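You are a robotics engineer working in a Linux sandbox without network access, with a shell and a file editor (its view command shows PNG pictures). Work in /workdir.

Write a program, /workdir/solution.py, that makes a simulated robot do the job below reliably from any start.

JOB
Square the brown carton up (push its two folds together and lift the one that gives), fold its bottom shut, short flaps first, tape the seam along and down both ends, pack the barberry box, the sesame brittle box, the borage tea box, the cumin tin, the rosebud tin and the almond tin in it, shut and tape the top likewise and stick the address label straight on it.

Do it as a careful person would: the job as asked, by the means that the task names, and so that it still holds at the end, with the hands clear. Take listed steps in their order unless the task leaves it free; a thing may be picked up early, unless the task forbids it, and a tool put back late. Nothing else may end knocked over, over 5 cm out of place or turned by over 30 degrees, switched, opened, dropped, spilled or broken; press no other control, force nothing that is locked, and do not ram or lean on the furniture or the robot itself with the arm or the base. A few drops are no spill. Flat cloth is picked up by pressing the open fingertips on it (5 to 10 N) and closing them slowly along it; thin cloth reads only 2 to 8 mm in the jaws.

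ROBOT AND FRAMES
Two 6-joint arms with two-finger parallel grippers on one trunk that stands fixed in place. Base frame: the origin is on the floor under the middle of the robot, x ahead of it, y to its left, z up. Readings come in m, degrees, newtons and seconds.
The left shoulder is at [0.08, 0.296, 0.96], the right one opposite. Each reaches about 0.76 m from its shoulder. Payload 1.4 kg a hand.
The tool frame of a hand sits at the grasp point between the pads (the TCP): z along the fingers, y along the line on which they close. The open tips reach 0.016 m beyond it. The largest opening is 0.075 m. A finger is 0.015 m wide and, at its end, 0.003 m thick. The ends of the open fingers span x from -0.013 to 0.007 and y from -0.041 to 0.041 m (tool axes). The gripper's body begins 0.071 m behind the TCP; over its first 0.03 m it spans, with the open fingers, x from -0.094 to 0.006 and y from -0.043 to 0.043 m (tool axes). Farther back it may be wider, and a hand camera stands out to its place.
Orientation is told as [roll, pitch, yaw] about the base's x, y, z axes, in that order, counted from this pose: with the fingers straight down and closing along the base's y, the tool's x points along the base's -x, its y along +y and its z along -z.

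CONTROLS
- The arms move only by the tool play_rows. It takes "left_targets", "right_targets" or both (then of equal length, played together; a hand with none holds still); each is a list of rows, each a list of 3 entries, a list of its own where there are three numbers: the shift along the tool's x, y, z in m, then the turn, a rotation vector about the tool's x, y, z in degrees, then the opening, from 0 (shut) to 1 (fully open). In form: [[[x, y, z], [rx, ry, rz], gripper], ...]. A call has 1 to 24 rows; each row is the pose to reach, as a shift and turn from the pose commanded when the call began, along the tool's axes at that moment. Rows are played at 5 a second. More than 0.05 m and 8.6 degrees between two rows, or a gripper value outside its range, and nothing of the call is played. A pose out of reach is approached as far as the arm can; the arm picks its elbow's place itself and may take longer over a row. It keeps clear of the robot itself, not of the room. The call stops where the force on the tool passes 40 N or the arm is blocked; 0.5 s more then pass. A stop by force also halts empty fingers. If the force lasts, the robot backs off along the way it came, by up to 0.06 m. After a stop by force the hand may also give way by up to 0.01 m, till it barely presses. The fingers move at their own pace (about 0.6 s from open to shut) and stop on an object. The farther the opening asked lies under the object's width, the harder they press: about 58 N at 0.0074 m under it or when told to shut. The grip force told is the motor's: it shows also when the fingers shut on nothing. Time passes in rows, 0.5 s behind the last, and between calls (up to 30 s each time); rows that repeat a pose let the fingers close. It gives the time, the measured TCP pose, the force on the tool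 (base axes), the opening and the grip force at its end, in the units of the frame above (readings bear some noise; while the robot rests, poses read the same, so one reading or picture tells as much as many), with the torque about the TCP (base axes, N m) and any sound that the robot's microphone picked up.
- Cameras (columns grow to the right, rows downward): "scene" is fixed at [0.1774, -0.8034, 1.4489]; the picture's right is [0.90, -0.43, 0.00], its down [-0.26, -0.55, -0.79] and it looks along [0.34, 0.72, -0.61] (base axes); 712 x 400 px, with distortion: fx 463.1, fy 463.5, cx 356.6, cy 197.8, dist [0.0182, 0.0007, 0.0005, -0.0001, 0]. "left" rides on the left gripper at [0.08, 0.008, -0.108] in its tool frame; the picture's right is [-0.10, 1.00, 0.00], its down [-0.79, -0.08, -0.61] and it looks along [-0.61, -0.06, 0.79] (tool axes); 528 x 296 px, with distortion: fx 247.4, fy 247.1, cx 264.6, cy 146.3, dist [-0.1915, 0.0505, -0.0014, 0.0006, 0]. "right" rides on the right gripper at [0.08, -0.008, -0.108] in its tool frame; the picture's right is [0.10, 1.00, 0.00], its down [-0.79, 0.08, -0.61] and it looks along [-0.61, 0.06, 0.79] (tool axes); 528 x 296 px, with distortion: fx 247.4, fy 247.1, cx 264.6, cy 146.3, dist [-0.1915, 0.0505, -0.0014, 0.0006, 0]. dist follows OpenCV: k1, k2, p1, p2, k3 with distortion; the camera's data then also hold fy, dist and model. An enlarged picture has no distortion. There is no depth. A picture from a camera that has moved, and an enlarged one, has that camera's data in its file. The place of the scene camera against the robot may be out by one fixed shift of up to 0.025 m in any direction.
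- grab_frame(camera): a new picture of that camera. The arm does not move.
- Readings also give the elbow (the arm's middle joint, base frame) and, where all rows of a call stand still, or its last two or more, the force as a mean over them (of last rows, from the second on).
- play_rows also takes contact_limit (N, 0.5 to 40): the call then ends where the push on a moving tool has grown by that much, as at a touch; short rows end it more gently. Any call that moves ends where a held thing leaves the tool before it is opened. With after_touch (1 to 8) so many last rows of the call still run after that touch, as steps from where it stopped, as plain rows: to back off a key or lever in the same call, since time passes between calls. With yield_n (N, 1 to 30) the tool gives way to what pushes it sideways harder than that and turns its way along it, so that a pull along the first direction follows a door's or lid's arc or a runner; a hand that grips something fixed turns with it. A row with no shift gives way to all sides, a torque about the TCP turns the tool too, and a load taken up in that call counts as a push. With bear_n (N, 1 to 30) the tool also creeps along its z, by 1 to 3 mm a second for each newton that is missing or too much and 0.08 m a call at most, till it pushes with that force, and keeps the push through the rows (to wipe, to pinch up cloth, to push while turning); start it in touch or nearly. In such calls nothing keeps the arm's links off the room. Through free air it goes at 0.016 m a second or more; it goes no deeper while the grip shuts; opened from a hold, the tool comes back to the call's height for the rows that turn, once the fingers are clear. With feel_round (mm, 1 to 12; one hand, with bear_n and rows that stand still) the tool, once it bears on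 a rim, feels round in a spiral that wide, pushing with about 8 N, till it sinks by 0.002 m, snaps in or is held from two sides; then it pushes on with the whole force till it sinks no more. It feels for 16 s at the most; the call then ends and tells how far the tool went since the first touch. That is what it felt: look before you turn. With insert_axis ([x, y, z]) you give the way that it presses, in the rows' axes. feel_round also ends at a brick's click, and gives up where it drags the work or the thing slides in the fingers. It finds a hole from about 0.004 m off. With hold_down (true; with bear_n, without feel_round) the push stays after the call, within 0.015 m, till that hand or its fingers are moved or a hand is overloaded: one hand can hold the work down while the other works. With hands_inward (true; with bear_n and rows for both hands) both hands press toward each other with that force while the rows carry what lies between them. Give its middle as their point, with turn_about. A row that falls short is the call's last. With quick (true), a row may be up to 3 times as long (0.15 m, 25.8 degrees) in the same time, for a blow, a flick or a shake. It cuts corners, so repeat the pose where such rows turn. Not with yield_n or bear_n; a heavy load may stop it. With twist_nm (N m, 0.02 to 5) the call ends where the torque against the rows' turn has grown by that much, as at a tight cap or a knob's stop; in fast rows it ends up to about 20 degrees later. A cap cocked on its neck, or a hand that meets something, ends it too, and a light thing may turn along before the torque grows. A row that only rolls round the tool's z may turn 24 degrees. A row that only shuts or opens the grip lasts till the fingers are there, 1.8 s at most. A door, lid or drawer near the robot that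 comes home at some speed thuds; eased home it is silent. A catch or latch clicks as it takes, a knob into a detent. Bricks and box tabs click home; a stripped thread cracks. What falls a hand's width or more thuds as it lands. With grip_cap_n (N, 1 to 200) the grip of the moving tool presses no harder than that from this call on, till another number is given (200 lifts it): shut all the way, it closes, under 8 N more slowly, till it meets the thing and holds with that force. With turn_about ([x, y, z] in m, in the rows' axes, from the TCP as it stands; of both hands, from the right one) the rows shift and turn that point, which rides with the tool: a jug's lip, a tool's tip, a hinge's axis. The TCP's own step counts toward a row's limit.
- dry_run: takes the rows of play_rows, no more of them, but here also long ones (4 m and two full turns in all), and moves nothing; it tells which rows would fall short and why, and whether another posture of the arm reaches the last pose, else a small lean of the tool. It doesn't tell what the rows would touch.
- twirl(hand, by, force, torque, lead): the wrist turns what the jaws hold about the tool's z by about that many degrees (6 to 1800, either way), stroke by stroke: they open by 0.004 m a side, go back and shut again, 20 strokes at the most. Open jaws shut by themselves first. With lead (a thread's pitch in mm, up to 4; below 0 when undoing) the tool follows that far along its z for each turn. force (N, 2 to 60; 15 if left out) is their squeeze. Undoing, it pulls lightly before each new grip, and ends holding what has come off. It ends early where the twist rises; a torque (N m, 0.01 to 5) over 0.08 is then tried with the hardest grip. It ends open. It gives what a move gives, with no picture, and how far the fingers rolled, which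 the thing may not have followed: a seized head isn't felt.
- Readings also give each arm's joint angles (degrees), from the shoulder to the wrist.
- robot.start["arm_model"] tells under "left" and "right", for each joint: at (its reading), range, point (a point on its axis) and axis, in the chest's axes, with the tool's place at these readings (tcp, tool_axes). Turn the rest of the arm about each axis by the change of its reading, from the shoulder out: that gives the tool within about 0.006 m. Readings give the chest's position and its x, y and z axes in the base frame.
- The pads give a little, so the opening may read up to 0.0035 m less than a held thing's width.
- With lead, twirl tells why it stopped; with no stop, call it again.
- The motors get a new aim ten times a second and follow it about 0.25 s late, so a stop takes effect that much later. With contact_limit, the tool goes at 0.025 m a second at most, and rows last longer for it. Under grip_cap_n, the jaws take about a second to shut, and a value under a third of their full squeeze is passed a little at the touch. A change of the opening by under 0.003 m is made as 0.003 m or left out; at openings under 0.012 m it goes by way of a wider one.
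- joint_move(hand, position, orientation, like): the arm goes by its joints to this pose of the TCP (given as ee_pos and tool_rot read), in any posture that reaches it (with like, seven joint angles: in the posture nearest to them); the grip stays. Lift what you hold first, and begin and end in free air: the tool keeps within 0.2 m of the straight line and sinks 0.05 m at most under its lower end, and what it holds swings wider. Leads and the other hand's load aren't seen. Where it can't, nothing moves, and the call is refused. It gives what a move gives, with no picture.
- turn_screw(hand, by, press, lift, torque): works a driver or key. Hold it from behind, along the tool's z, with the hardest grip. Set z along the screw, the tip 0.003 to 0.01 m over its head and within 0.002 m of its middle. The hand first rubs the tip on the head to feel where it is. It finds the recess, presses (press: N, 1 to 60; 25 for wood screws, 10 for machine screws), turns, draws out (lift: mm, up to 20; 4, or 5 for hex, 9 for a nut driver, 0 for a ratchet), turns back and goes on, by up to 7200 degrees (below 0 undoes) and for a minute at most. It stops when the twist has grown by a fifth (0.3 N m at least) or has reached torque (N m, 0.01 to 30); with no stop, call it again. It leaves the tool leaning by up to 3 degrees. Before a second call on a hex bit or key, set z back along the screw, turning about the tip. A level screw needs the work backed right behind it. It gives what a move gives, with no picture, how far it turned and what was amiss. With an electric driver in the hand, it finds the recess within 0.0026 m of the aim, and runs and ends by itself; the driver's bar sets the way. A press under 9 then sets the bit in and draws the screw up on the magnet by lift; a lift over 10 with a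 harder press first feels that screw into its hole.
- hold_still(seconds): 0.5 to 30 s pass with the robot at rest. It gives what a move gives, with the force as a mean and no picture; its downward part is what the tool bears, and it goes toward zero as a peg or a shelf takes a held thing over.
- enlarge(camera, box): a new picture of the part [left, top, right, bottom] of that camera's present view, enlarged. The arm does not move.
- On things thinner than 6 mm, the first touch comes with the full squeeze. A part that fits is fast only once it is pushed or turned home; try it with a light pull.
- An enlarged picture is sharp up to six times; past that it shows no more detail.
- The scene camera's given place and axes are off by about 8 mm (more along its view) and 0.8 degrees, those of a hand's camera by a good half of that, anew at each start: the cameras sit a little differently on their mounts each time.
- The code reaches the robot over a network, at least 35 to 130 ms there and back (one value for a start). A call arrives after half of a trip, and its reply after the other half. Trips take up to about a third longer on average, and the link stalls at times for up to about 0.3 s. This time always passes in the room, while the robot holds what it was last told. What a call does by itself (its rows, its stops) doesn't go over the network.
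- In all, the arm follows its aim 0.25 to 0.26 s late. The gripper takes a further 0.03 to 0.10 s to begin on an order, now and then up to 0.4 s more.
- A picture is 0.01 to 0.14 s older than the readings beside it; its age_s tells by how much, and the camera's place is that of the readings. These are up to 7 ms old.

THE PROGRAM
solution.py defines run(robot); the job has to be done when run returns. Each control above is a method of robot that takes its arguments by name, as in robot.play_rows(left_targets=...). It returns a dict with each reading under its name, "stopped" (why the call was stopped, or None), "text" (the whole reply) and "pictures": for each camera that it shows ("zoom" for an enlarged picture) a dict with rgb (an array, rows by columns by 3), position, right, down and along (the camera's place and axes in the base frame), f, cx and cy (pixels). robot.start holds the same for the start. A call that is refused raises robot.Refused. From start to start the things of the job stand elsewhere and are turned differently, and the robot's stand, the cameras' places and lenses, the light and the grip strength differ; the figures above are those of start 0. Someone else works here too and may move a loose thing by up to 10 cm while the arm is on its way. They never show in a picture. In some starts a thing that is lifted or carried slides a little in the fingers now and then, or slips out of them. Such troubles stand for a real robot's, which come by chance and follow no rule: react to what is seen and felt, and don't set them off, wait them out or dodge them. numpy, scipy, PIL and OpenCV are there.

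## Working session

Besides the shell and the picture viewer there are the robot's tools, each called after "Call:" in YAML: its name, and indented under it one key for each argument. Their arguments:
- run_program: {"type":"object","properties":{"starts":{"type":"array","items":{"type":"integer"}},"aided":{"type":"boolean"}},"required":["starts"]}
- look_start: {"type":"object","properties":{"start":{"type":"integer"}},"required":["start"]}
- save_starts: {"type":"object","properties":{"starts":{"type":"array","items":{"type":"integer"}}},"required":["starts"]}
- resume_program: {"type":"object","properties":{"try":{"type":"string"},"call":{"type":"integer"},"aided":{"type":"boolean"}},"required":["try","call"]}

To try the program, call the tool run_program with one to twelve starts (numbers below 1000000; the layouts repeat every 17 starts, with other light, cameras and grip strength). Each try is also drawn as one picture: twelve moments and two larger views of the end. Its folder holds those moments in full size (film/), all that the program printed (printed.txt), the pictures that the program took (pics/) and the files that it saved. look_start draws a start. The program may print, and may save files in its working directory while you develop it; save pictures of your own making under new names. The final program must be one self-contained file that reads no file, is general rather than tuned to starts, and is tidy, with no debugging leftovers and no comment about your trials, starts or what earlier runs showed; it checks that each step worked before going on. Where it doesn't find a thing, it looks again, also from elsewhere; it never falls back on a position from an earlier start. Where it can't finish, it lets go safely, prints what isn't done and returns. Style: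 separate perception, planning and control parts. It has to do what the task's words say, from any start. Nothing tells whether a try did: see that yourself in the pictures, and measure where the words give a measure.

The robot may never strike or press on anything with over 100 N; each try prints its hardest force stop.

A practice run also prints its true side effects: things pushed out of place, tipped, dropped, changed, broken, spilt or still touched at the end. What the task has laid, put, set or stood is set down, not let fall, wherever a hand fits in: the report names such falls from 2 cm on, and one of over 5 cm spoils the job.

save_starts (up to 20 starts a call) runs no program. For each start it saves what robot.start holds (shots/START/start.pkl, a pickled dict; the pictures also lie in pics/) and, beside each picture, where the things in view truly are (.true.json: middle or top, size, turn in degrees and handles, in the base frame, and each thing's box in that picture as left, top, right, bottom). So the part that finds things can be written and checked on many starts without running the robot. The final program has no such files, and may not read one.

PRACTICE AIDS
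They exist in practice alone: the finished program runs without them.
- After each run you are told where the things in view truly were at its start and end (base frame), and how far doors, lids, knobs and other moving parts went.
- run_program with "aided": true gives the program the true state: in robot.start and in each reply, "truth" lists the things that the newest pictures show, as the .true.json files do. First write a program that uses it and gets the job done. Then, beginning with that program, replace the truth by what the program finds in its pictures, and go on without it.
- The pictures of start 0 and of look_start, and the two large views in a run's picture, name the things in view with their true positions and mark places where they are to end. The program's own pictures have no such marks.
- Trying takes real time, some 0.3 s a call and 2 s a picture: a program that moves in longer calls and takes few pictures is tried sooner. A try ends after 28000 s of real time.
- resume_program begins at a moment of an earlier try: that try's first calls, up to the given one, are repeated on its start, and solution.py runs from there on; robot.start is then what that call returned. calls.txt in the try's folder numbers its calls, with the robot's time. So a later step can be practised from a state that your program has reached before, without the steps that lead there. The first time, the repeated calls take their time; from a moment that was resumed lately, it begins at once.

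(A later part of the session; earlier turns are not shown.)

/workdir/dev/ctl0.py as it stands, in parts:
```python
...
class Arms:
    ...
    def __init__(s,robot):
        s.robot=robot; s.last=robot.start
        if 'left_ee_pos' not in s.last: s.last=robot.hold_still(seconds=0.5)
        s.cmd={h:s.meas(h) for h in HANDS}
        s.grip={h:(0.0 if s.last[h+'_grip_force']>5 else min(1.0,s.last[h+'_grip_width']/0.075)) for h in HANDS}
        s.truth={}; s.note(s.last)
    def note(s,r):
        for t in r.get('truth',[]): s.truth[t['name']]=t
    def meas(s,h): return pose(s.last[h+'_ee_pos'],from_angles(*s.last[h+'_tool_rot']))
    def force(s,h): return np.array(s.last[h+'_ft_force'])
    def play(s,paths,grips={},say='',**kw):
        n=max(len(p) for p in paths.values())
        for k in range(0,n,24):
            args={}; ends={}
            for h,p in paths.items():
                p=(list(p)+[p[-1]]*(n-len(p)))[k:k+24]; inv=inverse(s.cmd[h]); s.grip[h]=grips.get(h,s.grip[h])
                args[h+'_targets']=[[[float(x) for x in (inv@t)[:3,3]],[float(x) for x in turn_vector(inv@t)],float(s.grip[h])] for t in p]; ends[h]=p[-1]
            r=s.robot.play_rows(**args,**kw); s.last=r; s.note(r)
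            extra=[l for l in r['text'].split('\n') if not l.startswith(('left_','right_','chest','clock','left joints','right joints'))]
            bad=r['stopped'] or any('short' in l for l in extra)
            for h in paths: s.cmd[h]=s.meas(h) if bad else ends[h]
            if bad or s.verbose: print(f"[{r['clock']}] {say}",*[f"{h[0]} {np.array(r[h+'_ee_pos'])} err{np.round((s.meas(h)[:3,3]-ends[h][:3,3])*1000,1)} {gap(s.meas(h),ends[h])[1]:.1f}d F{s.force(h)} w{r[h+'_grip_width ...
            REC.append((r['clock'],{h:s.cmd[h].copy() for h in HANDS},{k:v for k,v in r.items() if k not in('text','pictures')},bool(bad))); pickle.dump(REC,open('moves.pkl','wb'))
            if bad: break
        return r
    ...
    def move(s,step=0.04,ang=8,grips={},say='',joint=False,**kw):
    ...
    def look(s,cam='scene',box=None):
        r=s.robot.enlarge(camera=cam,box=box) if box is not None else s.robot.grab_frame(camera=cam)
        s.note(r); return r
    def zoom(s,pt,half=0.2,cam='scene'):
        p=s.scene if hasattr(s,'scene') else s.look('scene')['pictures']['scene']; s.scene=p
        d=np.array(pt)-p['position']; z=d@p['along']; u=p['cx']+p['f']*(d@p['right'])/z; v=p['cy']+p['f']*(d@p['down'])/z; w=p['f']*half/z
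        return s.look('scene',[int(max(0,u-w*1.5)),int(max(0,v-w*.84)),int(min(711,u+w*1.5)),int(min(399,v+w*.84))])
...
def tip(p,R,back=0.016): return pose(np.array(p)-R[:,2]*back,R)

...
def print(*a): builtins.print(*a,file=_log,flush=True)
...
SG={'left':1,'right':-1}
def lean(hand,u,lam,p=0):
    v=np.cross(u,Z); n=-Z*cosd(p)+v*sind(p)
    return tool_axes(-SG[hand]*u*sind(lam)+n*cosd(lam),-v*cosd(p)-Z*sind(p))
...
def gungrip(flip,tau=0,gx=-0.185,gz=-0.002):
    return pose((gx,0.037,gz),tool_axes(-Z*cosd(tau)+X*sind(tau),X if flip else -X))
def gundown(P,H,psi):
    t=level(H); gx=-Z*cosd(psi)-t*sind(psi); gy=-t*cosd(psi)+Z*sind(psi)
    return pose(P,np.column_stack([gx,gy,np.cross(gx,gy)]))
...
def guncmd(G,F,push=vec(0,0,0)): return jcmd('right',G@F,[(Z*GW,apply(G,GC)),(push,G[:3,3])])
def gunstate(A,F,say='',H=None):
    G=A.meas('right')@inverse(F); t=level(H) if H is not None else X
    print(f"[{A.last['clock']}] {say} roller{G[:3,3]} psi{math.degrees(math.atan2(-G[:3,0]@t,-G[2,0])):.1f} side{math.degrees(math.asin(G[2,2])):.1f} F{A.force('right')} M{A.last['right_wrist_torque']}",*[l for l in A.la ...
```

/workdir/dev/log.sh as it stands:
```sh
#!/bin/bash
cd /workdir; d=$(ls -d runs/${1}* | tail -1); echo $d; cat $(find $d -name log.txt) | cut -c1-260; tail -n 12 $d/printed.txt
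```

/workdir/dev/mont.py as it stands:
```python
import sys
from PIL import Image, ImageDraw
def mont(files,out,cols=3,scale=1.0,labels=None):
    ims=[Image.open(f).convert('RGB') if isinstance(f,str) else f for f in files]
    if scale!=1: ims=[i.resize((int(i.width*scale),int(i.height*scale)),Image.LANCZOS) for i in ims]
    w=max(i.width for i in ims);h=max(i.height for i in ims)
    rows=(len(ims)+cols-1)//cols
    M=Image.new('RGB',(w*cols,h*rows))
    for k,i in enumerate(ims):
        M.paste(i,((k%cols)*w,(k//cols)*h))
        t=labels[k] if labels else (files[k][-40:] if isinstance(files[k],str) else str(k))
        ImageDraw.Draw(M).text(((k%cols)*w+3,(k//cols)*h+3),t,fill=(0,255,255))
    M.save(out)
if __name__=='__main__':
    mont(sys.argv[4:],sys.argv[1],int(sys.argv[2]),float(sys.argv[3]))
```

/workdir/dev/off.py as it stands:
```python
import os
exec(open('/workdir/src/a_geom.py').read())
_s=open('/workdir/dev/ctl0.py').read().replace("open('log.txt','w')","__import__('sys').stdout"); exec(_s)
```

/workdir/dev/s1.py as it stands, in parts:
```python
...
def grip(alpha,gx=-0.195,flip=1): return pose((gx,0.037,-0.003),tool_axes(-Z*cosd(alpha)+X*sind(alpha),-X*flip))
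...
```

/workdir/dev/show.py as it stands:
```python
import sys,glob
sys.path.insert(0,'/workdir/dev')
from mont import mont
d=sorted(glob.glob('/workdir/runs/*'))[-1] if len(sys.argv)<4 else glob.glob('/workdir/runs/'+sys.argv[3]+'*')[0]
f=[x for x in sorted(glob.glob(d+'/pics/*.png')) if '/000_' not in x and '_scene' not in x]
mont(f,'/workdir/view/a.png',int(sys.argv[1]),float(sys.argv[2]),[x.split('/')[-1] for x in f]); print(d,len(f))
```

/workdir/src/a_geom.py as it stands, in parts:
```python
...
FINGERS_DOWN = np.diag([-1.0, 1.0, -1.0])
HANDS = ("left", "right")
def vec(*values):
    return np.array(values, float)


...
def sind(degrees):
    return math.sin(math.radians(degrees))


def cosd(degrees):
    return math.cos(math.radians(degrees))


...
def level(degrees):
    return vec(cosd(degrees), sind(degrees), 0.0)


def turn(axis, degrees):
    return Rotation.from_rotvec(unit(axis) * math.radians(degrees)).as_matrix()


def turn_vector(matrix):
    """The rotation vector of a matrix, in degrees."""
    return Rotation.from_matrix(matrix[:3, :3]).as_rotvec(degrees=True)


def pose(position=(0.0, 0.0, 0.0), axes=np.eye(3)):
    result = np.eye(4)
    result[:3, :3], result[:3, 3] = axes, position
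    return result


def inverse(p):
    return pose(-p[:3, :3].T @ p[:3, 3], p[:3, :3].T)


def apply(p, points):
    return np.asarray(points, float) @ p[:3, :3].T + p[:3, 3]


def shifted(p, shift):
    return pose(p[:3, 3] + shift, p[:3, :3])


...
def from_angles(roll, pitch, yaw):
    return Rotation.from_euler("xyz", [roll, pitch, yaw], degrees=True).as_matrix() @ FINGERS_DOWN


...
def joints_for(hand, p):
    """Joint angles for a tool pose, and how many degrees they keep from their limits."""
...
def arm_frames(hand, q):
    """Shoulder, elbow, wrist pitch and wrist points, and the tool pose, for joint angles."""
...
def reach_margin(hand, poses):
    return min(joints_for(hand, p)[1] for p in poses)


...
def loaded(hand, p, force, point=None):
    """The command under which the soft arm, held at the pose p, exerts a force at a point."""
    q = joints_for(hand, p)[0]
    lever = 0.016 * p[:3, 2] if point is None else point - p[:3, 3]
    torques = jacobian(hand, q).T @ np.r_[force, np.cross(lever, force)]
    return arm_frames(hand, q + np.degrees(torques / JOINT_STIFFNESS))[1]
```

View /workdir/view/a.png

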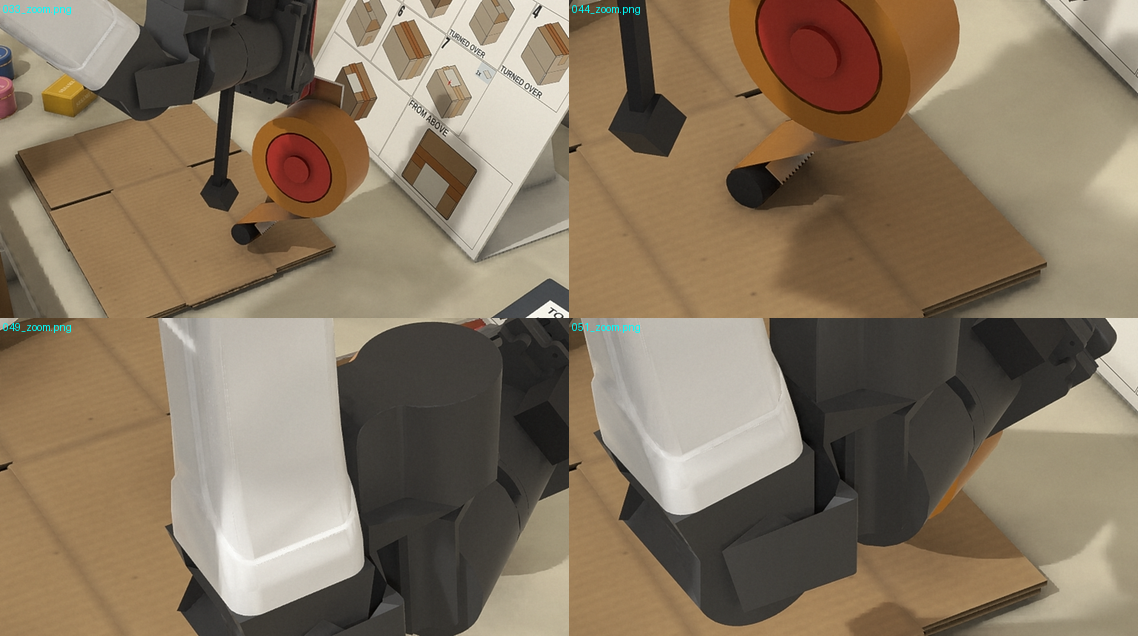

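```bash
cd /workdir; cat > dev/res.py <<'EOF'
import sys,glob,pickle,numpy as np
d=glob.glob('/workdir/runs/'+sys.argv[1]+'*')[0]; call=int(sys.argv[2])
t=[float(l.split()[1]) for l in open(d+'/calls.txt') if l.split() and l.split()[0]==str(call)][0]
R=pickle.load(open(glob.glob(d+'/**/moves.pkl',recursive=True)[0],'rb'))
r=[x for x in R if x[0]<=t+0.06][-1]
print('CMD0={'+','.join(f"'{h}':np.array({r[1][h].tolist()})" for h in r[1])+'}')
print('GRIP0=',r[4] if len(r)>4 else None)
EOF
python3 - <<'EOF'
s=open('/workdir/dev/ctl0.py').read()
s=s.replace("        s.truth={}; s.note(s.last)","        if 'CMD0' in globals(): s.cmd=dict(CMD0); s.grip=dict(GRIP0 or s.grip)\n        s.truth={}; s.note(s.last)")
s=s.replace("bool(bad))); pickle","bool(bad),dict(s.grip))); pickle")
open('/workdir/dev/ctl0.py','w').write(s)
EOF
cat > dev/mk.sh <<'EOF'
#!/bin/bash
# usage: mk.sh exp.py [try call] -> solution.py for exploration
cd /workdir; cat src/a_geom.py dev/ctl0.py "$1" > solution.py; [ -n "$2" ] && python3 dev/res.py $2 $3 >> solution.py; python3 -m py_compile solution.py
EOF
cat > dev/g2.py <<'EOF'
def run(robot):
    A=Arms(robot); h='right'; A.grip[h]=0.0; F=gungrip(True,10); H=120; t=level(H)
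    P0=vec(0.48,-0.13,0.762)
    RL=lean('left',Y,20); TL=tip((0.37,0.15,0.75),RL)
    A.move(right=guncmd(gundown(P0+Z*0.04,H,0),F),left=shifted(TL,Z*0.05),grips={'left':0},joint=True); gunstate(A,F,'ff',H)
    A.zoom(P0+Z*0.045,0.04)
    A.move(left=loaded('left',TL,-Z*10))
    A.move(right=guncmd(gundown(P0+Z*0.01,H,0),F),step=0.01); gunstate(A,F,'near',H)
    A.move(right=guncmd(gundown(P0,H,0),F,-Z*10),step=0.01); gunstate(A,F,'press',H)
    for s in (0.03,0.07,0.12):
        A.move(right=guncmd(gundown(P0+t*s,H,0),F,-Z*10),step=0.01); gunstate(A,F,s,H)
    A.zoom(P0+t*0.06+Z*0.03,0.08); print([n for n in A.truth if 'carton' not in n])
    A.move(right=guncmd(gundown(P0+t*s+Z*0.03,H,0),F),step=0.01); gunstate(A,F,'up',H)
    A.zoom(P0+t*0.06+Z*0.03,0.08)
EOF
dev/mk.sh dev/g2.py 026 27
```

```text
(no output)
```

Call:
resume_program:
  try: "026_start13"
  call: 27
  aided: true

```text
start 13: the program ran to its end; ended at 47 s after 12 calls; force stops 0; side effects: pc carton left is still touched; pc gun is still touched; picture: runs/028_start13/film.png
truly, at the start (base frame, m): brown carton middle [0.398, 0.084, 0.742], turned -90.0 degrees; barberry box middle [0.627, 0.404, 0.758], turned -34.0 degrees; brown carton inside top [0.353, 0.084, 0.818], turned -90.0 degrees; sesame brittle box middle [0.387, 0.292, 0.755], turned 38.0 degrees; borage tea box middle [0.587, 0.266, 0.76], turned -62.0 degrees; cumin tin middle [0.424, 0.397, 0.759], turned -56.0 degrees; rosebud tin middle [0.282, 0.316, 0.76], turned 137.0 degrees; almond tin middle [0.305, 0.409, 0.76], turned -60.0 degrees; address label middle [0.558, -0.449, 0.815], turned -81.0 degrees; brown carton back bottom flap middle [0.308, -0.065, 0.751], turned to 0.0 degrees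 (shut 90.0, open 0.0); brown carton right bottom flap middle [0.311, -0.1, 0.744], turned to -0.0 degrees (shut 90.0, open 0.0); brown carton front bottom flap middle [0.309, 0.085, 0.742], turned to 0.0 degrees (shut 90.0, open 0.0); brown carton left bottom flap middle [0.313, 0.12, 0.748], turned to 0.0 degrees (shut 90.0, open 0.0); brown carton back wall middle [0.397, -0.066, 0.751], turned to 178.0 degrees (shut 90.0, open 0.0); brown carton right wall middle [0.396, -0.101, 0.744], turned to 2.0 degrees (shut 90.0, open 0.0); brown carton left wall middle [0.398, 0.119, 0.748], turned to 2.0 degrees (shut 90.0, open 0.0)
truly, at the end (base frame, m): brown carton middle [0.398, 0.084, 0.742], turned -90.0 degrees; barberry box middle [0.627, 0.404, 0.758], turned -34.0 degrees; brown carton inside top [0.353, 0.084, 0.818], turned -90.0 degrees; sesame brittle box middle [0.387, 0.292, 0.755], turned 38.0 degrees; borage tea box middle [0.587, 0.266, 0.76], turned -62.0 degrees; cumin tin middle [0.424, 0.397, 0.759], turned -56.0 degrees; rosebud tin middle [0.282, 0.316, 0.76], turned 137.0 degrees; almond tin middle [0.305, 0.409, 0.76], turned -60.0 degrees; address label middle [0.558, -0.449, 0.815], turned -81.0 degrees; brown carton left wall middle [0.398, 0.119, 0.748], turned to 2.0 degrees (shut 90.0, open 0.0); brown carton left bottom flap middle [0.313, 0.12, 0.748], turned to 0.0 degrees (shut 90.0, open 0.0); red tape gun middle [0.438, -0.069, 0.934], turned 36.0 degrees; brown carton front bottom flap middle [0.309, 0.085, 0.742], turned to 0.0 degrees (shut 90.0, open 0.0); brown carton left top flap middle [0.483, 0.118, 0.748], turned to 0.0 degrees (shut 90.0, open 0.0); brown carton front top flap middle [0.487, 0.083, 0.742], turned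 to 0.0 degrees (shut 90.0, open 0.0); brown carton back wall middle [0.397, -0.066, 0.751], turned to 178.0 degrees (shut 90.0, open 0.0)
truly, parts that move: brown carton back bottom flap turns from 90 (shut) to 0 (open) degrees: 0 at the start, 0 to 0 on the way, 0 at the end; brown carton right bottom flap turns from 90 (shut) to 0 (open) degrees: -0 at the start, -0 to -0 on the way, -0 at the end; brown carton front bottom flap turns from 90 (shut) to 0 (open) degrees: 0 at the start, 0 to 0 on the way, 0 at the end; brown carton left bottom flap turns from 90 (shut) to 0 (open) degrees: 0 at the start, 0 to 0 on the way, 0 at the end; brown carton back wall turns from 90 (shut) to 0 (open) degrees: 178 at the start, 178 to 178 on the way, 178 at the end; brown carton right wall turns from 90 (shut) to 0 (open) degrees: 2 at the start, 2 to 2 on the way, 2 at the end; brown carton left wall turns from 90 (shut) to 0 (open) degrees: 2 at the start, 2 to 2 on the way, 2 at the end; brown carton right top flap turns from 90 (shut) to 0 (open) degrees: -0 at the start, -0.1 to -0 on the way, -0.1 at the end
```

```bash
cd /workdir; sed -i "s/if '\/000_' not in x and '_scene' not in x\]/if '\/000_' not in x and '_scene' not in x][-int(__import__('os').environ.get('N',99)):]/" dev/show.py; dev/log.sh; N=3 python3 dev/show.py 2 0.8
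```

```text
runs/028_start13
[34.1] ff roller[ 0.4787 -0.1281  0.802 ] psi-0.5 side0.4 F[ 0.7  0.2 -3.4] M[0.1, 0.11, -0.02]
[36.8] near roller[ 0.4783 -0.1281  0.7737] psi-0.4 side0.2 F[-1.9 -0.5 -2.8] M[0.07, 0.13, 0.01]
[39.4] press roller[ 0.4723 -0.1296  0.7559] psi-0.5 side1.2 F[-0.9  0.   8.7] M[0.18, 0.49, 0.04]
[40.6] 0.03 roller[ 0.4666 -0.1127  0.756 ] psi1.0 side0.8 F[ 1.1 -1.4  4.4] M[0.12, 0.26, 0.08]
[42.0] 0.07 roller[ 0.4483 -0.0812  0.7563] psi1.7 side0.6 F[3.3 0.4 4. ] M[0.07, 0.22, 0.07]
[43.6] 0.12 roller[ 0.4213 -0.0382  0.7563] psi1.7 side1.0 F[ 1.  -1.5  3.1] M[0.14, 0.17, 0.05]
['barberry box', 'sesame brittle box', 'borage tea box', 'cumin tin', 'rosebud tin', 'almond tin', 'address label', 'red tape gun']
[46.9] up roller[ 0.4162 -0.0268  0.7875] psi-0.1 side0.7 F[ 0.1  0.3 -4.6] M[0.03, 0.08, 0.02]
/workdir/runs/028_start13 3
```

View /workdir/view/a.png

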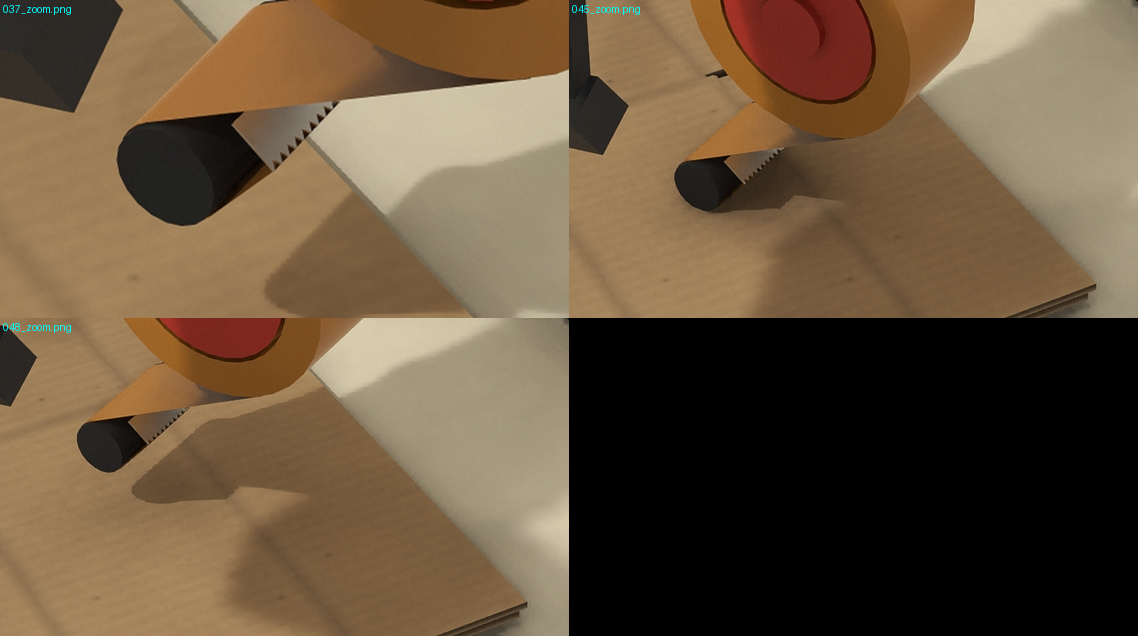

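```bash
cd /workdir; cat > dev/g3.py <<'EOF'
def run(robot):
    A=Arms(robot); h='right'; A.grip[h]=0.0; F=gungrip(True,10); H=180; t=level(H)
    A.move(left=[shifted(A.cmd['left'],Z*0.1),pose((0.3,0.45,0.95),FINGERS_DOWN)])
    P0=vec(0.44,0.119,0.76)
    for psi in (0,30,-30):
        A.move(right=guncmd(gundown(P0+Z*0.04,H,psi),F),joint=True); gunstate(A,F,'ff',H)
        A.move(right=guncmd(gundown(P0,H,psi),F,-Z*10),step=0.01); gunstate(A,F,'press',H)
        for s in (0.06,0.13):
            A.move(right=guncmd(gundown(P0+t*s,H,psi),F,-Z*10),step=0.01); gunstate(A,F,s,H)
        A.move(right=guncmd(gundown(P0+t*s+Z*0.03,H,psi),F),step=0.01); gunstate(A,F,'up',H)
        A.zoom(P0+t*0.06+Z*0.03,0.1); A.look('left')
EOF
python3 - <<'EOF'
exec(open('/workdir/dev/off.py').read())
F=gungrip(True,10)
for P in ((0.44,0.119,0.76),(0.31,0.119,0.76)): print([round(joints_for('right',guncmd(gundown(vec(*P),180,psi),F,-Z*10))[1]) for psi in (-30,0,30,60)])
EOF
tail -1 runs/028*/calls.txt; dev/mk.sh dev/g3.py 028 39
```

```text
[2, 33, 47, 15]
[29, 43, 30, 3]
39 47.0 s enlarge
```

Call:
resume_program:
  try: "028_start13"
  call: 39
  aided: true

```text
start 13: the program ran to its end; ended at 88 s after 23 calls; force stops 0; side effects: pc gun is still touched; picture: runs/029_start13/film.png
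truly, at the start (base frame, m): brown carton middle [0.398, 0.084, 0.742], turned -90.0 degrees; barberry box middle [0.627, 0.404, 0.758], turned -34.0 degrees; brown carton inside top [0.353, 0.084, 0.818], turned -90.0 degrees; sesame brittle box middle [0.387, 0.292, 0.755], turned 38.0 degrees; borage tea box middle [0.587, 0.266, 0.76], turned -62.0 degrees; cumin tin middle [0.424, 0.397, 0.759], turned -56.0 degrees; rosebud tin middle [0.282, 0.316, 0.76], turned 137.0 degrees; almond tin middle [0.305, 0.409, 0.76], turned -60.0 degrees; address label middle [0.558, -0.449, 0.815], turned -81.0 degrees; brown carton back bottom flap middle [0.308, -0.065, 0.751], turned to 0.0 degrees (shut 90.0, open 0.0); brown carton right bottom flap middle [0.311, -0.1, 0.744], turned to -0.0 degrees (shut 90.0, open 0.0); brown carton front bottom flap middle [0.309, 0.085, 0.742], turned to 0.0 degrees (shut 90.0, open 0.0); brown carton left bottom flap middle [0.313, 0.12, 0.748], turned to 0.0 degrees (shut 90.0, open 0.0); brown carton back wall middle [0.397, -0.066, 0.751], turned to 178.0 degrees (shut 90.0, open 0.0); brown carton right wall middle [0.396, -0.101, 0.744], turned to 2.0 degrees (shut 90.0, open 0.0); brown carton left wall middle [0.398, 0.119, 0.748], turned to 2.0 degrees (shut 90.0, open 0.0)
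truly, at the end (base frame, m): brown carton middle [0.397, 0.084, 0.742], turned -90.0 degrees; barberry box middle [0.627, 0.404, 0.758], turned -34.0 degrees; brown carton inside top [0.353, 0.084, 0.818], turned -90.0 degrees; sesame brittle box middle [0.387, 0.292, 0.755], turned 38.0 degrees; borage tea box middle [0.587, 0.266, 0.76], turned -62.0 degrees; cumin tin middle [0.424, 0.397, 0.759], turned -56.0 degrees; rosebud tin middle [0.282, 0.316, 0.76], turned 137.0 degrees; almond tin middle [0.305, 0.409, 0.76], turned -60.0 degrees; address label middle [0.558, -0.449, 0.815], turned -81.0 degrees; red tape gun middle [0.418, 0.119, 0.878], turned -175.0 degrees; brown carton left wall middle [0.397, 0.119, 0.748], turned to 2.0 degrees (shut 90.0, open 0.0); brown carton left top flap middle [0.482, 0.118, 0.748], turned to 0.2 degrees (shut 90.0, open 0.0); brown carton front top flap middle [0.486, 0.083, 0.742], turned to 0.1 degrees (shut 90.0, open 0.0); brown carton left bottom flap middle [0.312, 0.119, 0.748], turned to 0.4 degrees (shut 90.0, open 0.0); brown carton front bottom flap middle [0.308, 0.084, 0.742], turned to 0.0 degrees (shut 90.0, open 0.0); brown carton back wall middle [0.396, -0.066, 0.751], turned to 178.0 degrees (shut 90.0, open 0.0)
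truly, parts that move: brown carton back bottom flap turns from 90 (shut) to 0 (open) degrees: 0 at the start, 0 to 0 on the way, 0 at the end; brown carton right bottom flap turns from 90 (shut) to 0 (open) degrees: -0 at the start, -0 to -0 on the way, -0 at the end; brown carton front bottom flap turns from 90 (shut) to 0 (open) degrees: 0 at the start, 0 to 0 on the way, 0 at the end; brown carton left bottom flap turns from 90 (shut) to 0 (open) degrees: 0 at the start, 0 to 0.4 on the way, 0.4 at the end; brown carton back wall turns from 90 (shut) to 0 (open) degrees: 178 at the start, 178 to 178 on the way, 178 at the end; brown carton right wall turns from 90 (shut) to 0 (open) degrees: 2 at the start, 2 to 2 on the way, 2 at the end; brown carton left wall turns from 90 (shut) to 0 (open) degrees: 2 at the start, 2 to 2 on the way, 2 at the end; brown carton right top flap turns from 90 (shut) to 0 (open) degrees: -0 at the start, -0.1 to -0 on the way, -0 at the end
```

```bash
cd /workdir; dev/log.sh; N=6 python3 dev/show.py 2 0.75
```

```text
runs/029_start13
[52.5] ff roller[0.4356 0.1187 0.8011] psi-0.5 side0.2 F[-2.  -1.2 -2.9] M[-0.04, 0.16, -0.01]
[55.5] press roller[0.4368 0.1173 0.762 ] psi-0.3 side0.2 F[-0.6  0.1  6.9] M[-0.17, 0.43, 0.0]
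[57.5] 0.06 roller[0.4006 0.1224 0.761 ] psi3.4 side-0.8 F[1.8 1.2 5. ] M[-0.07, 0.13, -0.03]
[59.7] 0.13 roller[0.3287 0.1229 0.7605] psi3.2 side-0.9 F[2.2 0.3 4.2] M[-0.15, 0.14, 0.02]
[62.5] up roller[0.307  0.1153 0.7847] psi-0.9 side0.7 F[-1.  -1.4 -3.7] M[-0.05, 0.07, 0.0]
[64.5] ff roller[0.4386 0.12   0.8023] psi29.6 side-0.0 F[ 0.9  0.7 -3.2] M[0.01, 0.28, 0.0]
[68.1] press roller[0.431  0.117  0.7532] psi28.3 side0.7 F[-1.3 -1.8  4.5] M[-0.08, -0.45, 0.07]
[69.9] 0.06 roller[0.3828 0.114  0.7533] psi30.1 side0.8 F[3.2 1.7 4.7] M[-0.08, -0.52, 0.1]
[71.9] 0.13 roller[0.3134 0.1139 0.7539] psi30.3 side0.9 F[2.3 2.5 4.6] M[-0.12, -0.58, 0.07]
[75.3] up roller[0.3068 0.1173 0.7846] psi29.3 side0.5 F[ 1.   0.9 -3.4] M[-0.11, 0.28, 0.03]
  !! margin right 0.022725692310543444 [array([26., 79., 15., 14., 69., 10.])]
[78.4] ff roller[0.4281 0.113  0.7938] psi-32.6 side1.0 F[-5.9 -3.  -2. ] M[-0.08, -0.03, -0.07]
[81.1] press roller[0.4579 0.1234 0.7673] psi-26.1 side-0.7 F[ 0.  -1.7  8. ] M[-0.44, 0.99, 0.01]
[83.1] 0.06 roller[0.484  0.1437 0.8024] psi-10.4 side-8.2 F[ 8.1 -0.5 11.7] M[-0.42, 0.59, 0.27]
[85.3] 0.13 roller[0.3782 0.1403 0.7645] psi-16.8 side-4.7 F[4.5 1.8 6.4] M[-0.14, 0.43, 0.03]
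[87.5] up roller[0.3077 0.1162 0.7866] psi-30.8 side0.5 F[ 1.1  0.5 -2.6] M[-0.04, -0.08, -0.04]
/workdir/runs/029_start13 6
```

View /workdir/view/a.png

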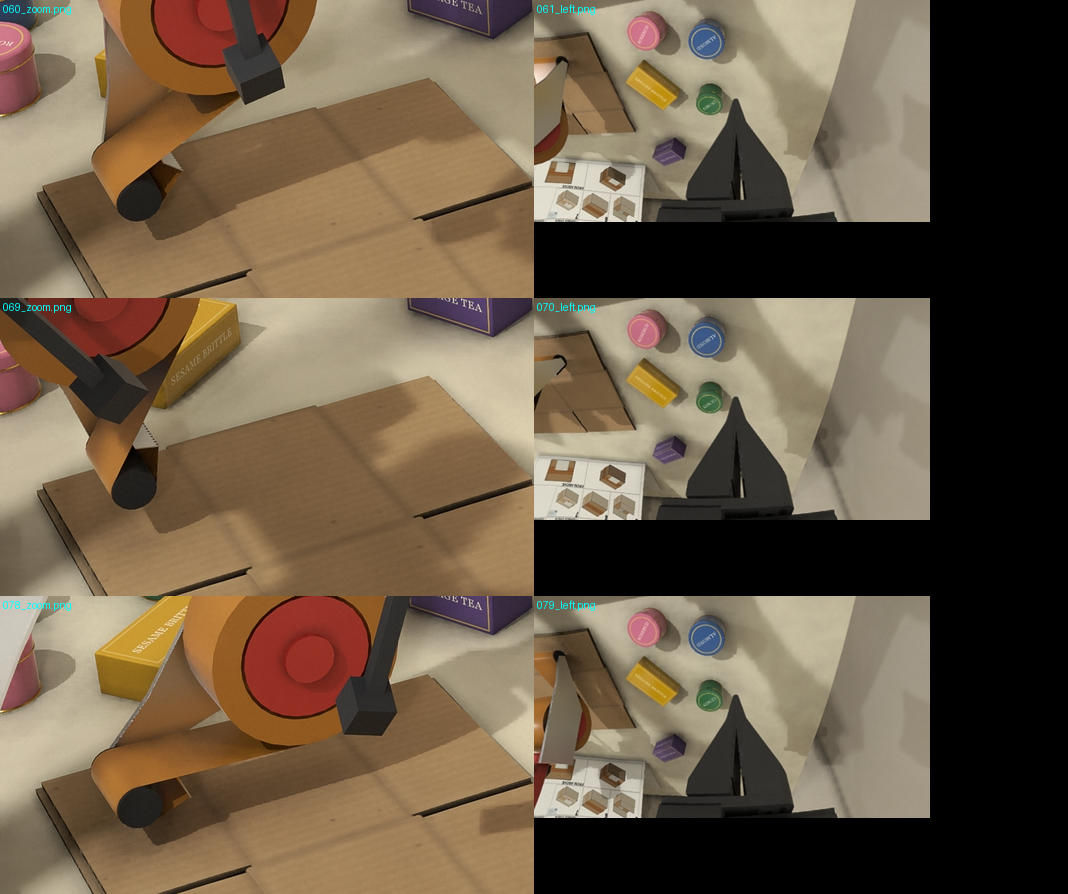

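```bash
cd /workdir
for r in 021 022 023; do dev/log.sh $r | cut -c1-200; done; ls runs/023*/pics | tail -5
```

```text
runs/021_start13
[84.1] start ([0.328, 0.067, 0.869], -90.0, 91) bb=3 bt=1 fb=1 rw=52 l[0.3019 0.3002 0.981 ] F[ 0.9 -0.4  0. ] r[ 0.4535 -0.0281  0.9762] F[-4.3 -1.3 -0.1]
[88.2] regrip ([0.334, 0.057, 0.866], -91.0, 90) bb=2 bt=1 fb=1 rt=1 rw=54
[95.3] pinched ([0.332, 0.054, 0.866], -90.0, 90) bb=2 bt=1 fb=1 rt=1 rw=56 l[0.3956 0.1258 0.9696] F[-1.   0.8 -0.8]
[97.1] square ([0.304, -0.031, 0.867], -90.0, 90) bb=2 bt=1 fb=1 rt=1 rw=90 l[0.3792 0.0823 0.9704] F[-3.1  3.5 -0.3]
[98.5] 10 ([0.305, -0.033, 0.866], -90.0, 90) bb=2 bt=1 fb=1 lb=9 rt=1 rw=90 l[0.3796 0.0724 0.9706] F[-3.6  6.3  0.6]
[-0.15, -0.1, -0.07]
[99.9] 20 ([0.305, -0.035, 0.866], -90.0, 90) bb=2 bt=1 fb=1 lb=18 rt=1 rw=91 l[0.3805 0.063  0.97  ] F[-2.2  5.9 -0.2]
[-0.24, -0.09, -0.05]
[101.2] 30 ([0.305, -0.035, 0.866], -90.0, 90) bb=2 bt=1 fb=1 lb=27 rt=1 rw=91 l[0.3805 0.0537 0.9674] F[-3.4  7.7 -1. ]
[-0.22, -0.11, -0.1]
[102.2] 36 ([0.305, -0.036, 0.866], -90.0, 90) bb=2 bt=1 fb=1 lb=33 rt=1 rw=91 l[0.381  0.0487 0.9656] F[-1.7  4.1  0.9]
[-0.22, 0.01, -0.01]
[103.5] open ([0.306, -0.016, 0.866], -90.0, 90) bb=2 bt=1 fb=1 lb=14 rt=1 rw=84
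[104.7] clear ([0.307, -0.009, 0.866], -90.0, 90) bb=2 bt=1 lb=14 rt=1 rw=81
runs/022_start13
[102.2] start ([0.305, -0.036, 0.866], -90.0, 90) bb=2 fb=1 lb=33 rw=91 l[0.3808 0.0486 0.9658] F[-1.3  2.9  0.9] r[ 0.4579 -0.1154  0.9647] F[-0.5 -0.2 -0.2]
[ 0.382  -0.0345  0.915 ] [0. 1. 0.]
[105.3] let go ([0.314, -0.037, 0.866], -86.0, 90) bb=1 fb=1 lb=24 rb=-21 rw=86 l[0.3823 0.0557 0.9674] F[-3.2  3.4  2.5] r[ 0.4585 -0.1699  0.9833] F[5.1 3.6 3.8]
[109.7] (0, 0) ([0.322, -0.039, 0.867], -82.0, 90) bb=-2 fb=-1 lb=24 rb=2 rw=81 r[ 0.3827 -0.1598  0.9868] F[ 0.4 -2.7  0.2]
[110.7] (5, 3) ([0.325, -0.037, 0.867], -80.0, 90) bb=-2 fb=-2 lb=24 rb=10 rw=80 r[ 0.3838 -0.1491  0.9879] F[-0.1 -3.2  1.6]
[111.9] (20, 4) ([0.325, -0.031, 0.867], -79.0, 90) bb=-2 fb=-2 lb=25 rb=17 rw=79 r[ 0.3857 -0.135   0.9862] F[ 0.7 -4.   2.5]
[112.9] (35, 4) ([0.326, -0.026, 0.866], -79.0, 90) bb=-2 fb=-3 lb=26 rb=24 rw=79 r[ 0.385  -0.1248  0.9796] F[ 0.5 -4.2  2.3]
[114.3] (50, 4) ([0.326, -0.026, 0.866], -79.0, 90) bb=-6 fb=-3 lb=26 rb=37 rw=79 r[ 0.3851 -0.1138  0.9729] F[ 4.7 -2.9  6.6]
[115.5] (70, 4) ([0.326, -0.026, 0.866], -79.0, 90) bb=-11 fb=-3 lb=26 rb=52 rw=79 r[ 0.3845 -0.1034  0.9619] F[-3.7 -4.6  7.5]
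[116.7] (90, 4) ([0.327, -0.026, 0.866], -79.0, 90) bb=-16 fb=-2 lb=26 rb=61 rw=80 r[ 0.3851 -0.0982  0.9531] F[ 2.9 -5.6 15.5]
[118.1] (110, 4) ([0.327, -0.026, 0.866], -79.0, 90) bb=-16 fb=-2 lb=26 rb=64 rw=80 r[ 0.3854 -0.0985  0.9498] F[ 0.6 -2.6 17.6]
[119.3] (130, 4) ([0.327, -0.026, 0.866], -79.0, 90) bb=-18 fb=-2 lb=26 rb=66 rw=80 r[ 0.3862 -0.0989  0.9469] F[-0.6 -2.4 20.3]
[120.4] (145, 4) ([0.327, -0.026, 0.866], -79.0, 90) bb=-19 fb=-2 lb=26 rb=66 rw=80 r[ 0.3871 -0.1002  0.9456] F[-1.6 -0.5 20.4]
[125.2] up ([0.324, -0.026, 0.866], -80.0, 90) bb=-7 fb=-2 lb=26 rb=36 rw=83
[131.0] 5s ([0.324, -0.026, 0.866], -80.0, 90) bb=-7 fb=-2 lb=26 rb=36 rw=82
runs/023_start13
[131.0] start ([0.324, -0.026, 0.866], -80.0, 90) bb=-7 fb=-2 ft=1 lb=26 lt=-1 rb=36 rw=82 l[0.3806 0.0634 0.9674] F[0.1 0.9 3.1] r[ 0.3832 -0.1739  1.0268] F[ 0.1 -0.2  0.5]
[132.1]  r [ 0.3712 -0.1211  1.0084] err[-1.  -9.7  9.5] 3.2d F[-4.3 -2.2 -2.4] w0.0  right hand out of reach, approached as far as the arm can: row 2 (row 2: the arm would meet the other arm; short b
[133.1]  r [ 0.3721 -0.1202  1.0073] err[ -0.2 -17.3  27.3] 2.6d F[1.1 0.2 1.9] w0.0  right hand out of reach, approached as far as the arm can: row 2 (row 2: the arm would meet the other arm; short b
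[133.1] (36, 1) ([0.324, -0.026, 0.866], -80.0, 90) bb=-7 fb=-2 ft=1 lb=26 lt=-1 rb=36 rw=82 r[ 0.3721 -0.1202  1.0073] F[1.1 0.2 1.9]
[133.9]  r [ 0.3721 -0.1202  1.0072] err[  4.8 -31.6  39.9] 2.3d F[-0.1 -0.7  0.4] w0.0  right hand out of reach, approached as far as the arm can: row 1 (row 1: the arm would meet the other arm; shor
[133.9] (50, 3) ([0.324, -0.026, 0.866], -80.0, 90) bb=-7 fb=-2 ft=1 lb=26 lt=-1 rb=36 rw=82 r[ 0.3721 -0.1202  1.0072] F[-0.1 -0.7  0.4]
[134.8]  r [ 0.3721 -0.1201  1.0072] err[ 15.6 -38.2  61.6] 3.4d F[-0.3 -0.3  0.3] w0.0  right hand out of reach, approached as far as the arm can: row 1 (row 1: the arm would meet the other arm; shor
[134.8] (70, 4) ([0.324, -0.026, 0.866], -80.0, 90) bb=-7 fb=-2 ft=1 lb=26 lt=-1 rb=36 rw=82 r[ 0.3721 -0.1201  1.0072] F[-0.3 -0.3  0.3]
[135.6]  r [ 0.3721 -0.1201  1.0071] err[ 22.2 -34.7  86.3] 5.4d F[ 0.3 -0.9  0.3] w0.0  right hand out of reach, approached as far as the arm can: row 1 (row 1: the arm would meet the other arm; shor
[135.6] (90, 5) ([0.324, -0.026, 0.866], -80.0, 90) bb=-7 fb=-2 ft=1 lb=26 lt=-1 rb=36 rw=82 r[ 0.3721 -0.1201  1.0071] F[ 0.3 -0.9  0.3]
[138.8]  r [ 0.3625 -0.1058  0.9476] err[13.6 -1.1 44.6] 5.1d F[ 3.4 -1.8 10.6] w0.0  right hand out of reach, approached as far as the arm can: row 12 (row 12: the arm would meet the other arm; short
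[138.8] (110, 5) ([0.324, -0.026, 0.866], -80.0, 90) bb=-12 fb=-2 ft=1 lb=26 lt=-1 rb=66 rt=1 rw=82 r[ 0.3625 -0.1058  0.9476] F[ 3.4 -1.8 10.6]
[139.6]  r [ 0.3625 -0.1057  0.9476] err[14.4 12.4 59.3] 6.0d F[ 2.7 -1.1 10.3] w0.0  right hand out of reach, approached as far as the arm can: row 1 (row 1: the arm would meet the other arm; short b
[139.6] (130, 5) ([0.324, -0.026, 0.866], -80.0, 90) bb=-12 fb=-2 ft=1 lb=26 lt=-1 rb=66 rt=1 rw=82 r[ 0.3625 -0.1057  0.9476] F[ 2.7 -1.1 10.3]
[140.6]  r [ 0.3622 -0.1054  0.9459] err[14.  28.4 67.2] 7.0d F[ 1.1 -2.2 13.1] w0.0  right hand out of reach, approached as far as the arm can: row 2 (row 2: the arm would meet the other arm; short b
[140.6] (150, 5) ([0.323, -0.026, 0.866], -80.0, 90) bb=-13 fb=-2 ft=1 lb=26 lt=-1 rb=67 rt=1 rw=82 r[ 0.3622 -0.1054  0.9459] F[ 1.1 -2.2 13.1]
[141.6]  r [ 0.3622 -0.1054  0.9459] err[-11.1  36.3 -84.6] 2.9d F[ 0.6 -2.  12.6] w0.0  right hand out of reach, approached as far as the arm can: row 1 (row 1: the arm would meet the other arm; shor
[141.6] up ([0.323, -0.026, 0.866], -80.0, 90) bb=-13 fb=-2 ft=1 lb=26 lt=-1 rb=67 rt=1 rw=82
137_zoom.png
141_zoom.json
141_zoom.png
143_zoom.json
143_zoom.png
```

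```bash
cd /workdir; cat > dev/coll.py <<'EOF'
# offline clearance model: clouds of (x,y,z,r)
from scipy.spatial.distance import cdist
def _boxpts(lo,hi,step):
    g=[np.linspace(a,b,max(2,int(round((b-a)/step))+1)) for a,b in zip(lo,hi)]
    P=np.array(np.meshgrid(*g,indexing='ij')).reshape(3,-1).T
    m=np.zeros(len(P),bool)
    for k in range(3): m|=(P[:,k]==lo[k])|(P[:,k]==hi[k])
    return np.c_[P[m],np.zeros(m.sum())]
_H={}
def handcloud(g):
    if g in _H: return _H[g]
    o=g*37.5; P=[]
    for z in np.linspace(16,-60,11):
        xm=np.interp(-z,[-16,24,39,50],[-8,-40,-62,-95]); t=min(23,2+21*(16-z)/61)
        for x in np.linspace(xm,6,max(2,int((6-xm)/14)+1)):
            for s in(-1,1): P+=[(x,s*o,z,0),(x,s*(o+t),z,0)]
    P=np.vstack([P,_boxpts((-95,-41,-85),(6,41,-62),16),[(-44,0,z,30) for z in(-100,-120,-140)],[(x,0,-120,6) for x in range(-10,80,12)],[(90,0,-117,19)]])
    _H[g]=P/1000; return _H[g]
def put(T,C): return np.c_[apply(T,C[:,:3]),C[:,3]]
def armcloud(h,T,g):
    q=joints_for(h,T)[0]; p=arm_frames(h,q)[0]; S=[]
    for a,b,r in((0,1,.042),(1,2,.035),(2,3,.042)):
        for k in np.linspace(0,1,9 if a<2 else 3): S.append((*(p[a]+(p[b]-p[a])*k),r))
    return np.vstack([put(T,handcloud(g)),S])
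_G=[(0,0,z,.012) for z in(-.015,0,.015)]+[(-.012,.0256,z,0) for z in(-.024,0,.024)]+[(-.1064+.0545*cosd(a),.0605+.0545*sind(a),z,0) for a in range(0,360,15) for z in(-.03,0,.026)]+[(x,.037,0,.017) for x in np.linspace(-.17,-.285,8)]+[(x,-x*.08-.012,-.03,0) for x in np.linspace(0,-.17,10)]
GUNC=np.array(_G)
def cc(A,B): return (cdist(A[:,:3],B[:,:3])-A[:,3:]-B[:,3]).min()
def boxd(C,T,half):
    d=np.abs(apply(inverse(T),C[:,:3]))-half
    return (np.linalg.norm(np.maximum(d,0),axis=1)+np.minimum(d.max(1),0)-C[:,3]).min()
def bodyd(C):
    C=C[:-21] if len(C)>200 else C
    return min(boxd(C,pose((0,0,.45)),vec(.172,.45,.445)),*[(np.hypot(C[:,0]-.06,C[:,1]-s*.3)-.07-C[:,3]+np.maximum(0,C[:,2]-1.03)).min() for s in(1,-1)])
def flapplates(c,u,zh,ang):
    """ang: dict l,r,f,b -> (pose, half)"""
    v=np.cross(u,Z); out={}
    for k,(n,w,hw,dz) in dict(l=(u,v,.069,0),r=(-u,v,.069,0),f=(-v,u,.104,.004),b=(v,u,.104,.004)).items():
        d=Z*cosd(ang[k])-n*sind(ang[k]); hp=vec(c[0],c[1],zh+dz)+n*(.108 if k in'lr' else .073)
        out[k]=(pose(hp+d*.0375,np.column_stack([w,d,np.cross(w,d)])),vec(hw,.0375,.002))
    return out
EOF
echo "exec(open('/workdir/dev/coll.py').read())" >> dev/off.py
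cat > /tmp/t.py <<'EOF'
exec(open('/workdir/dev/off.py').read())
import glob
R=pickle.load(open(glob.glob('/workdir/runs/023*/**/moves.pkl',recursive=True)[0],'rb'))
for t,cmd,r,bad in R[:9]:
    T={h:pose(r[h+'_ee_pos'],from_angles(*r[h+'_tool_rot'])) for h in HANDS}
    print(t,bad,round(cc(armcloud('left',T['left'],0),armcloud('right',T['right'],0)),4))
# taping reach
for zt in (0.921,0.846):
  print('top',zt)
  for H in (90,105,120,135,150,165,180):
    t=level(H); best=[]
    for tau in (0,10,20,30):
      F=gungrip(True,tau)
      for x in np.arange(0.34,0.56,0.04):
        for y in np.arange(-0.2,0.21,0.05):
          c=vec(x,y,zt)
          Gs=[gundown(c-t*0.122-Z*0.05,H,-5),gundown(c-t*0.11+Z*0.012,H,0),gundown(c+Z*0.012,H,20),gundown(c+t*0.11+Z*0.012,H,50),gundown(c+t*0.122-Z*0.06,H,58),gundown(c+t*0.122-Z*0.06,H,25)]
          m=min(joints_for('right',G@F)[1] for G in Gs)
          if m>5 and min(bodyd(put(G,GUNC)) for G in Gs)>0.01: best.append((round(m),tau,round(x,2),round(y,2)))
    best.sort(reverse=True); print(H,len(best),[tuple(map(float,b)) for b in best[:4]])
EOF
python3 /tmp/t.py
```

```text
132.1 True 0.0576
133.1 True 0.0573
133.9 True 0.0572
134.8 True 0.057
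135.6 True 0.0571
138.8 True 0.0584
139.6 True 0.0583
140.6 True 0.0587
141.6 True 0.0587
top 0.921
90 48 [(36.0, 0.0, 0.54, -0.2), (33.0, 0.0, 0.54, -0.15), (33.0, 0.0, 0.5, -0.2), (30.0, 0.0, 0.5, -0.15)]
105 92 [(42.0, 0.0, 0.54, -0.1), (39.0, 10.0, 0.54, -0.2), (39.0, 0.0, 0.54, -0.05), (38.0, 0.0, 0.54, -0.15)]
120 131 [(48.0, 0.0, 0.54, 0.05), (45.0, 10.0, 0.54, -0.1), (45.0, 0.0, 0.54, -0.0), (44.0, 0.0, 0.5, 0.05)]
135 152 [(51.0, 0.0, 0.46, 0.15), (49.0, 0.0, 0.5, 0.15), (47.0, 10.0, 0.5, 0.05), (47.0, 0.0, 0.42, 0.15)]
150 101 [(44.0, 10.0, 0.46, 0.1), (44.0, 0.0, 0.42, 0.2), (41.0, 20.0, 0.42, 0.05), (41.0, 20.0, 0.42, -0.0)]
165 36 [(36.0, 20.0, 0.38, 0.05), (35.0, 10.0, 0.38, 0.1), (30.0, 10.0, 0.42, 0.1), (28.0, 10.0, 0.42, 0.05)]
180 6 [(17.0, 0.0, 0.38, 0.15), (15.0, 0.0, 0.38, 0.1), (10.0, 10.0, 0.38, 0.05), (8.0, 10.0, 0.38, 0.1)]
top 0.846
90 44 [(28.0, 10.0, 0.54, -0.2), (25.0, 10.0, 0.54, -0.15), (24.0, 10.0, 0.5, -0.2), (24.0, 0.0, 0.54, -0.2)]
105 95 [(35.0, 10.0, 0.54, -0.15), (35.0, 10.0, 0.54, -0.2), (33.0, 10.0, 0.54, -0.1), (32.0, 10.0, 0.5, -0.2)]
120 135 [(41.0, 10.0, 0.54, -0.05), (40.0, 10.0, 0.54, -0.0), (38.0, 20.0, 0.54, -0.15), (38.0, 10.0, 0.5, -0.05)]
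135 125 [(50.0, 10.0, 0.54, 0.1), (46.0, 10.0, 0.5, 0.1), (45.0, 0.0, 0.54, 0.15), (44.0, 20.0, 0.54, -0.0)]
150 63 [(45.0, 20.0, 0.46, 0.1), (41.0, 10.0, 0.46, 0.2), (40.0, 20.0, 0.42, 0.05), (38.0, 30.0, 0.46, -0.0)]
165 4 [(16.0, 10.0, 0.46, 0.1), (12.0, 20.0, 0.46, -0.0), (9.0, 10.0, 0.46, 0.05), (7.0, 20.0, 0.46, -0.05)]
180 0 []
```

```bash
cd /workdir; cat > dev/d1.py <<'EOF'
import re
def run(robot):
    A=Arms(robot); rng=np.random.default_rng(1); out=[]
    S={'left':pose((0.35,0.3,1.0),from_angles(0,-25,0)),'right':pose((0.35,-0.3,1.0),from_angles(0,-25,0))}
    for g in (0.0,1.0):
      A.move(left=S['left'],right=S['right'],joint=True,grips={'left':g,'right':g})
      n=0
      while n<130:
        W={}; c=vec(rng.uniform(0.35,0.48),rng.uniform(-0.08,0.08),rng.uniform(0.9,1.0)); d=level(90+rng.uniform(-35,35))
        for h in HANDS:
            R=turn(d,-rng.uniform(-5,45))@turn(np.cross(d,Z),SG[h]*-rng.uniform(-10,45))@turn(Z,rng.uniform(-100,100))@FINGERS_DOWN
            W[h]=[pose(c+SG[h]*d*s+Z*dz,R) for dz in [rng.uniform(-.04,.04)] for s in np.linspace(0.17,-0.015,23)]
        if min(reach_margin(h,W[h]) for h in HANDS)<6: continue
        args={h+'_targets':[[[float(x) for x in (inverse(A.cmd[h])@t)[:3,3]],[float(x) for x in turn_vector(inverse(A.cmd[h])@t)],g] for t in W[h]] for h in HANDS}
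        try: r=robot.dry_run(**args)
        except robot.Refused as e: print(e); n+=1; continue
        n+=1; out.append((g,W,r['text']))
        if n<3: print(r['text'])
    pickle.dump(out,open('dry.pkl','wb'))
EOF
dev/mk.sh dev/d1.py
```

```text
(no output)
```

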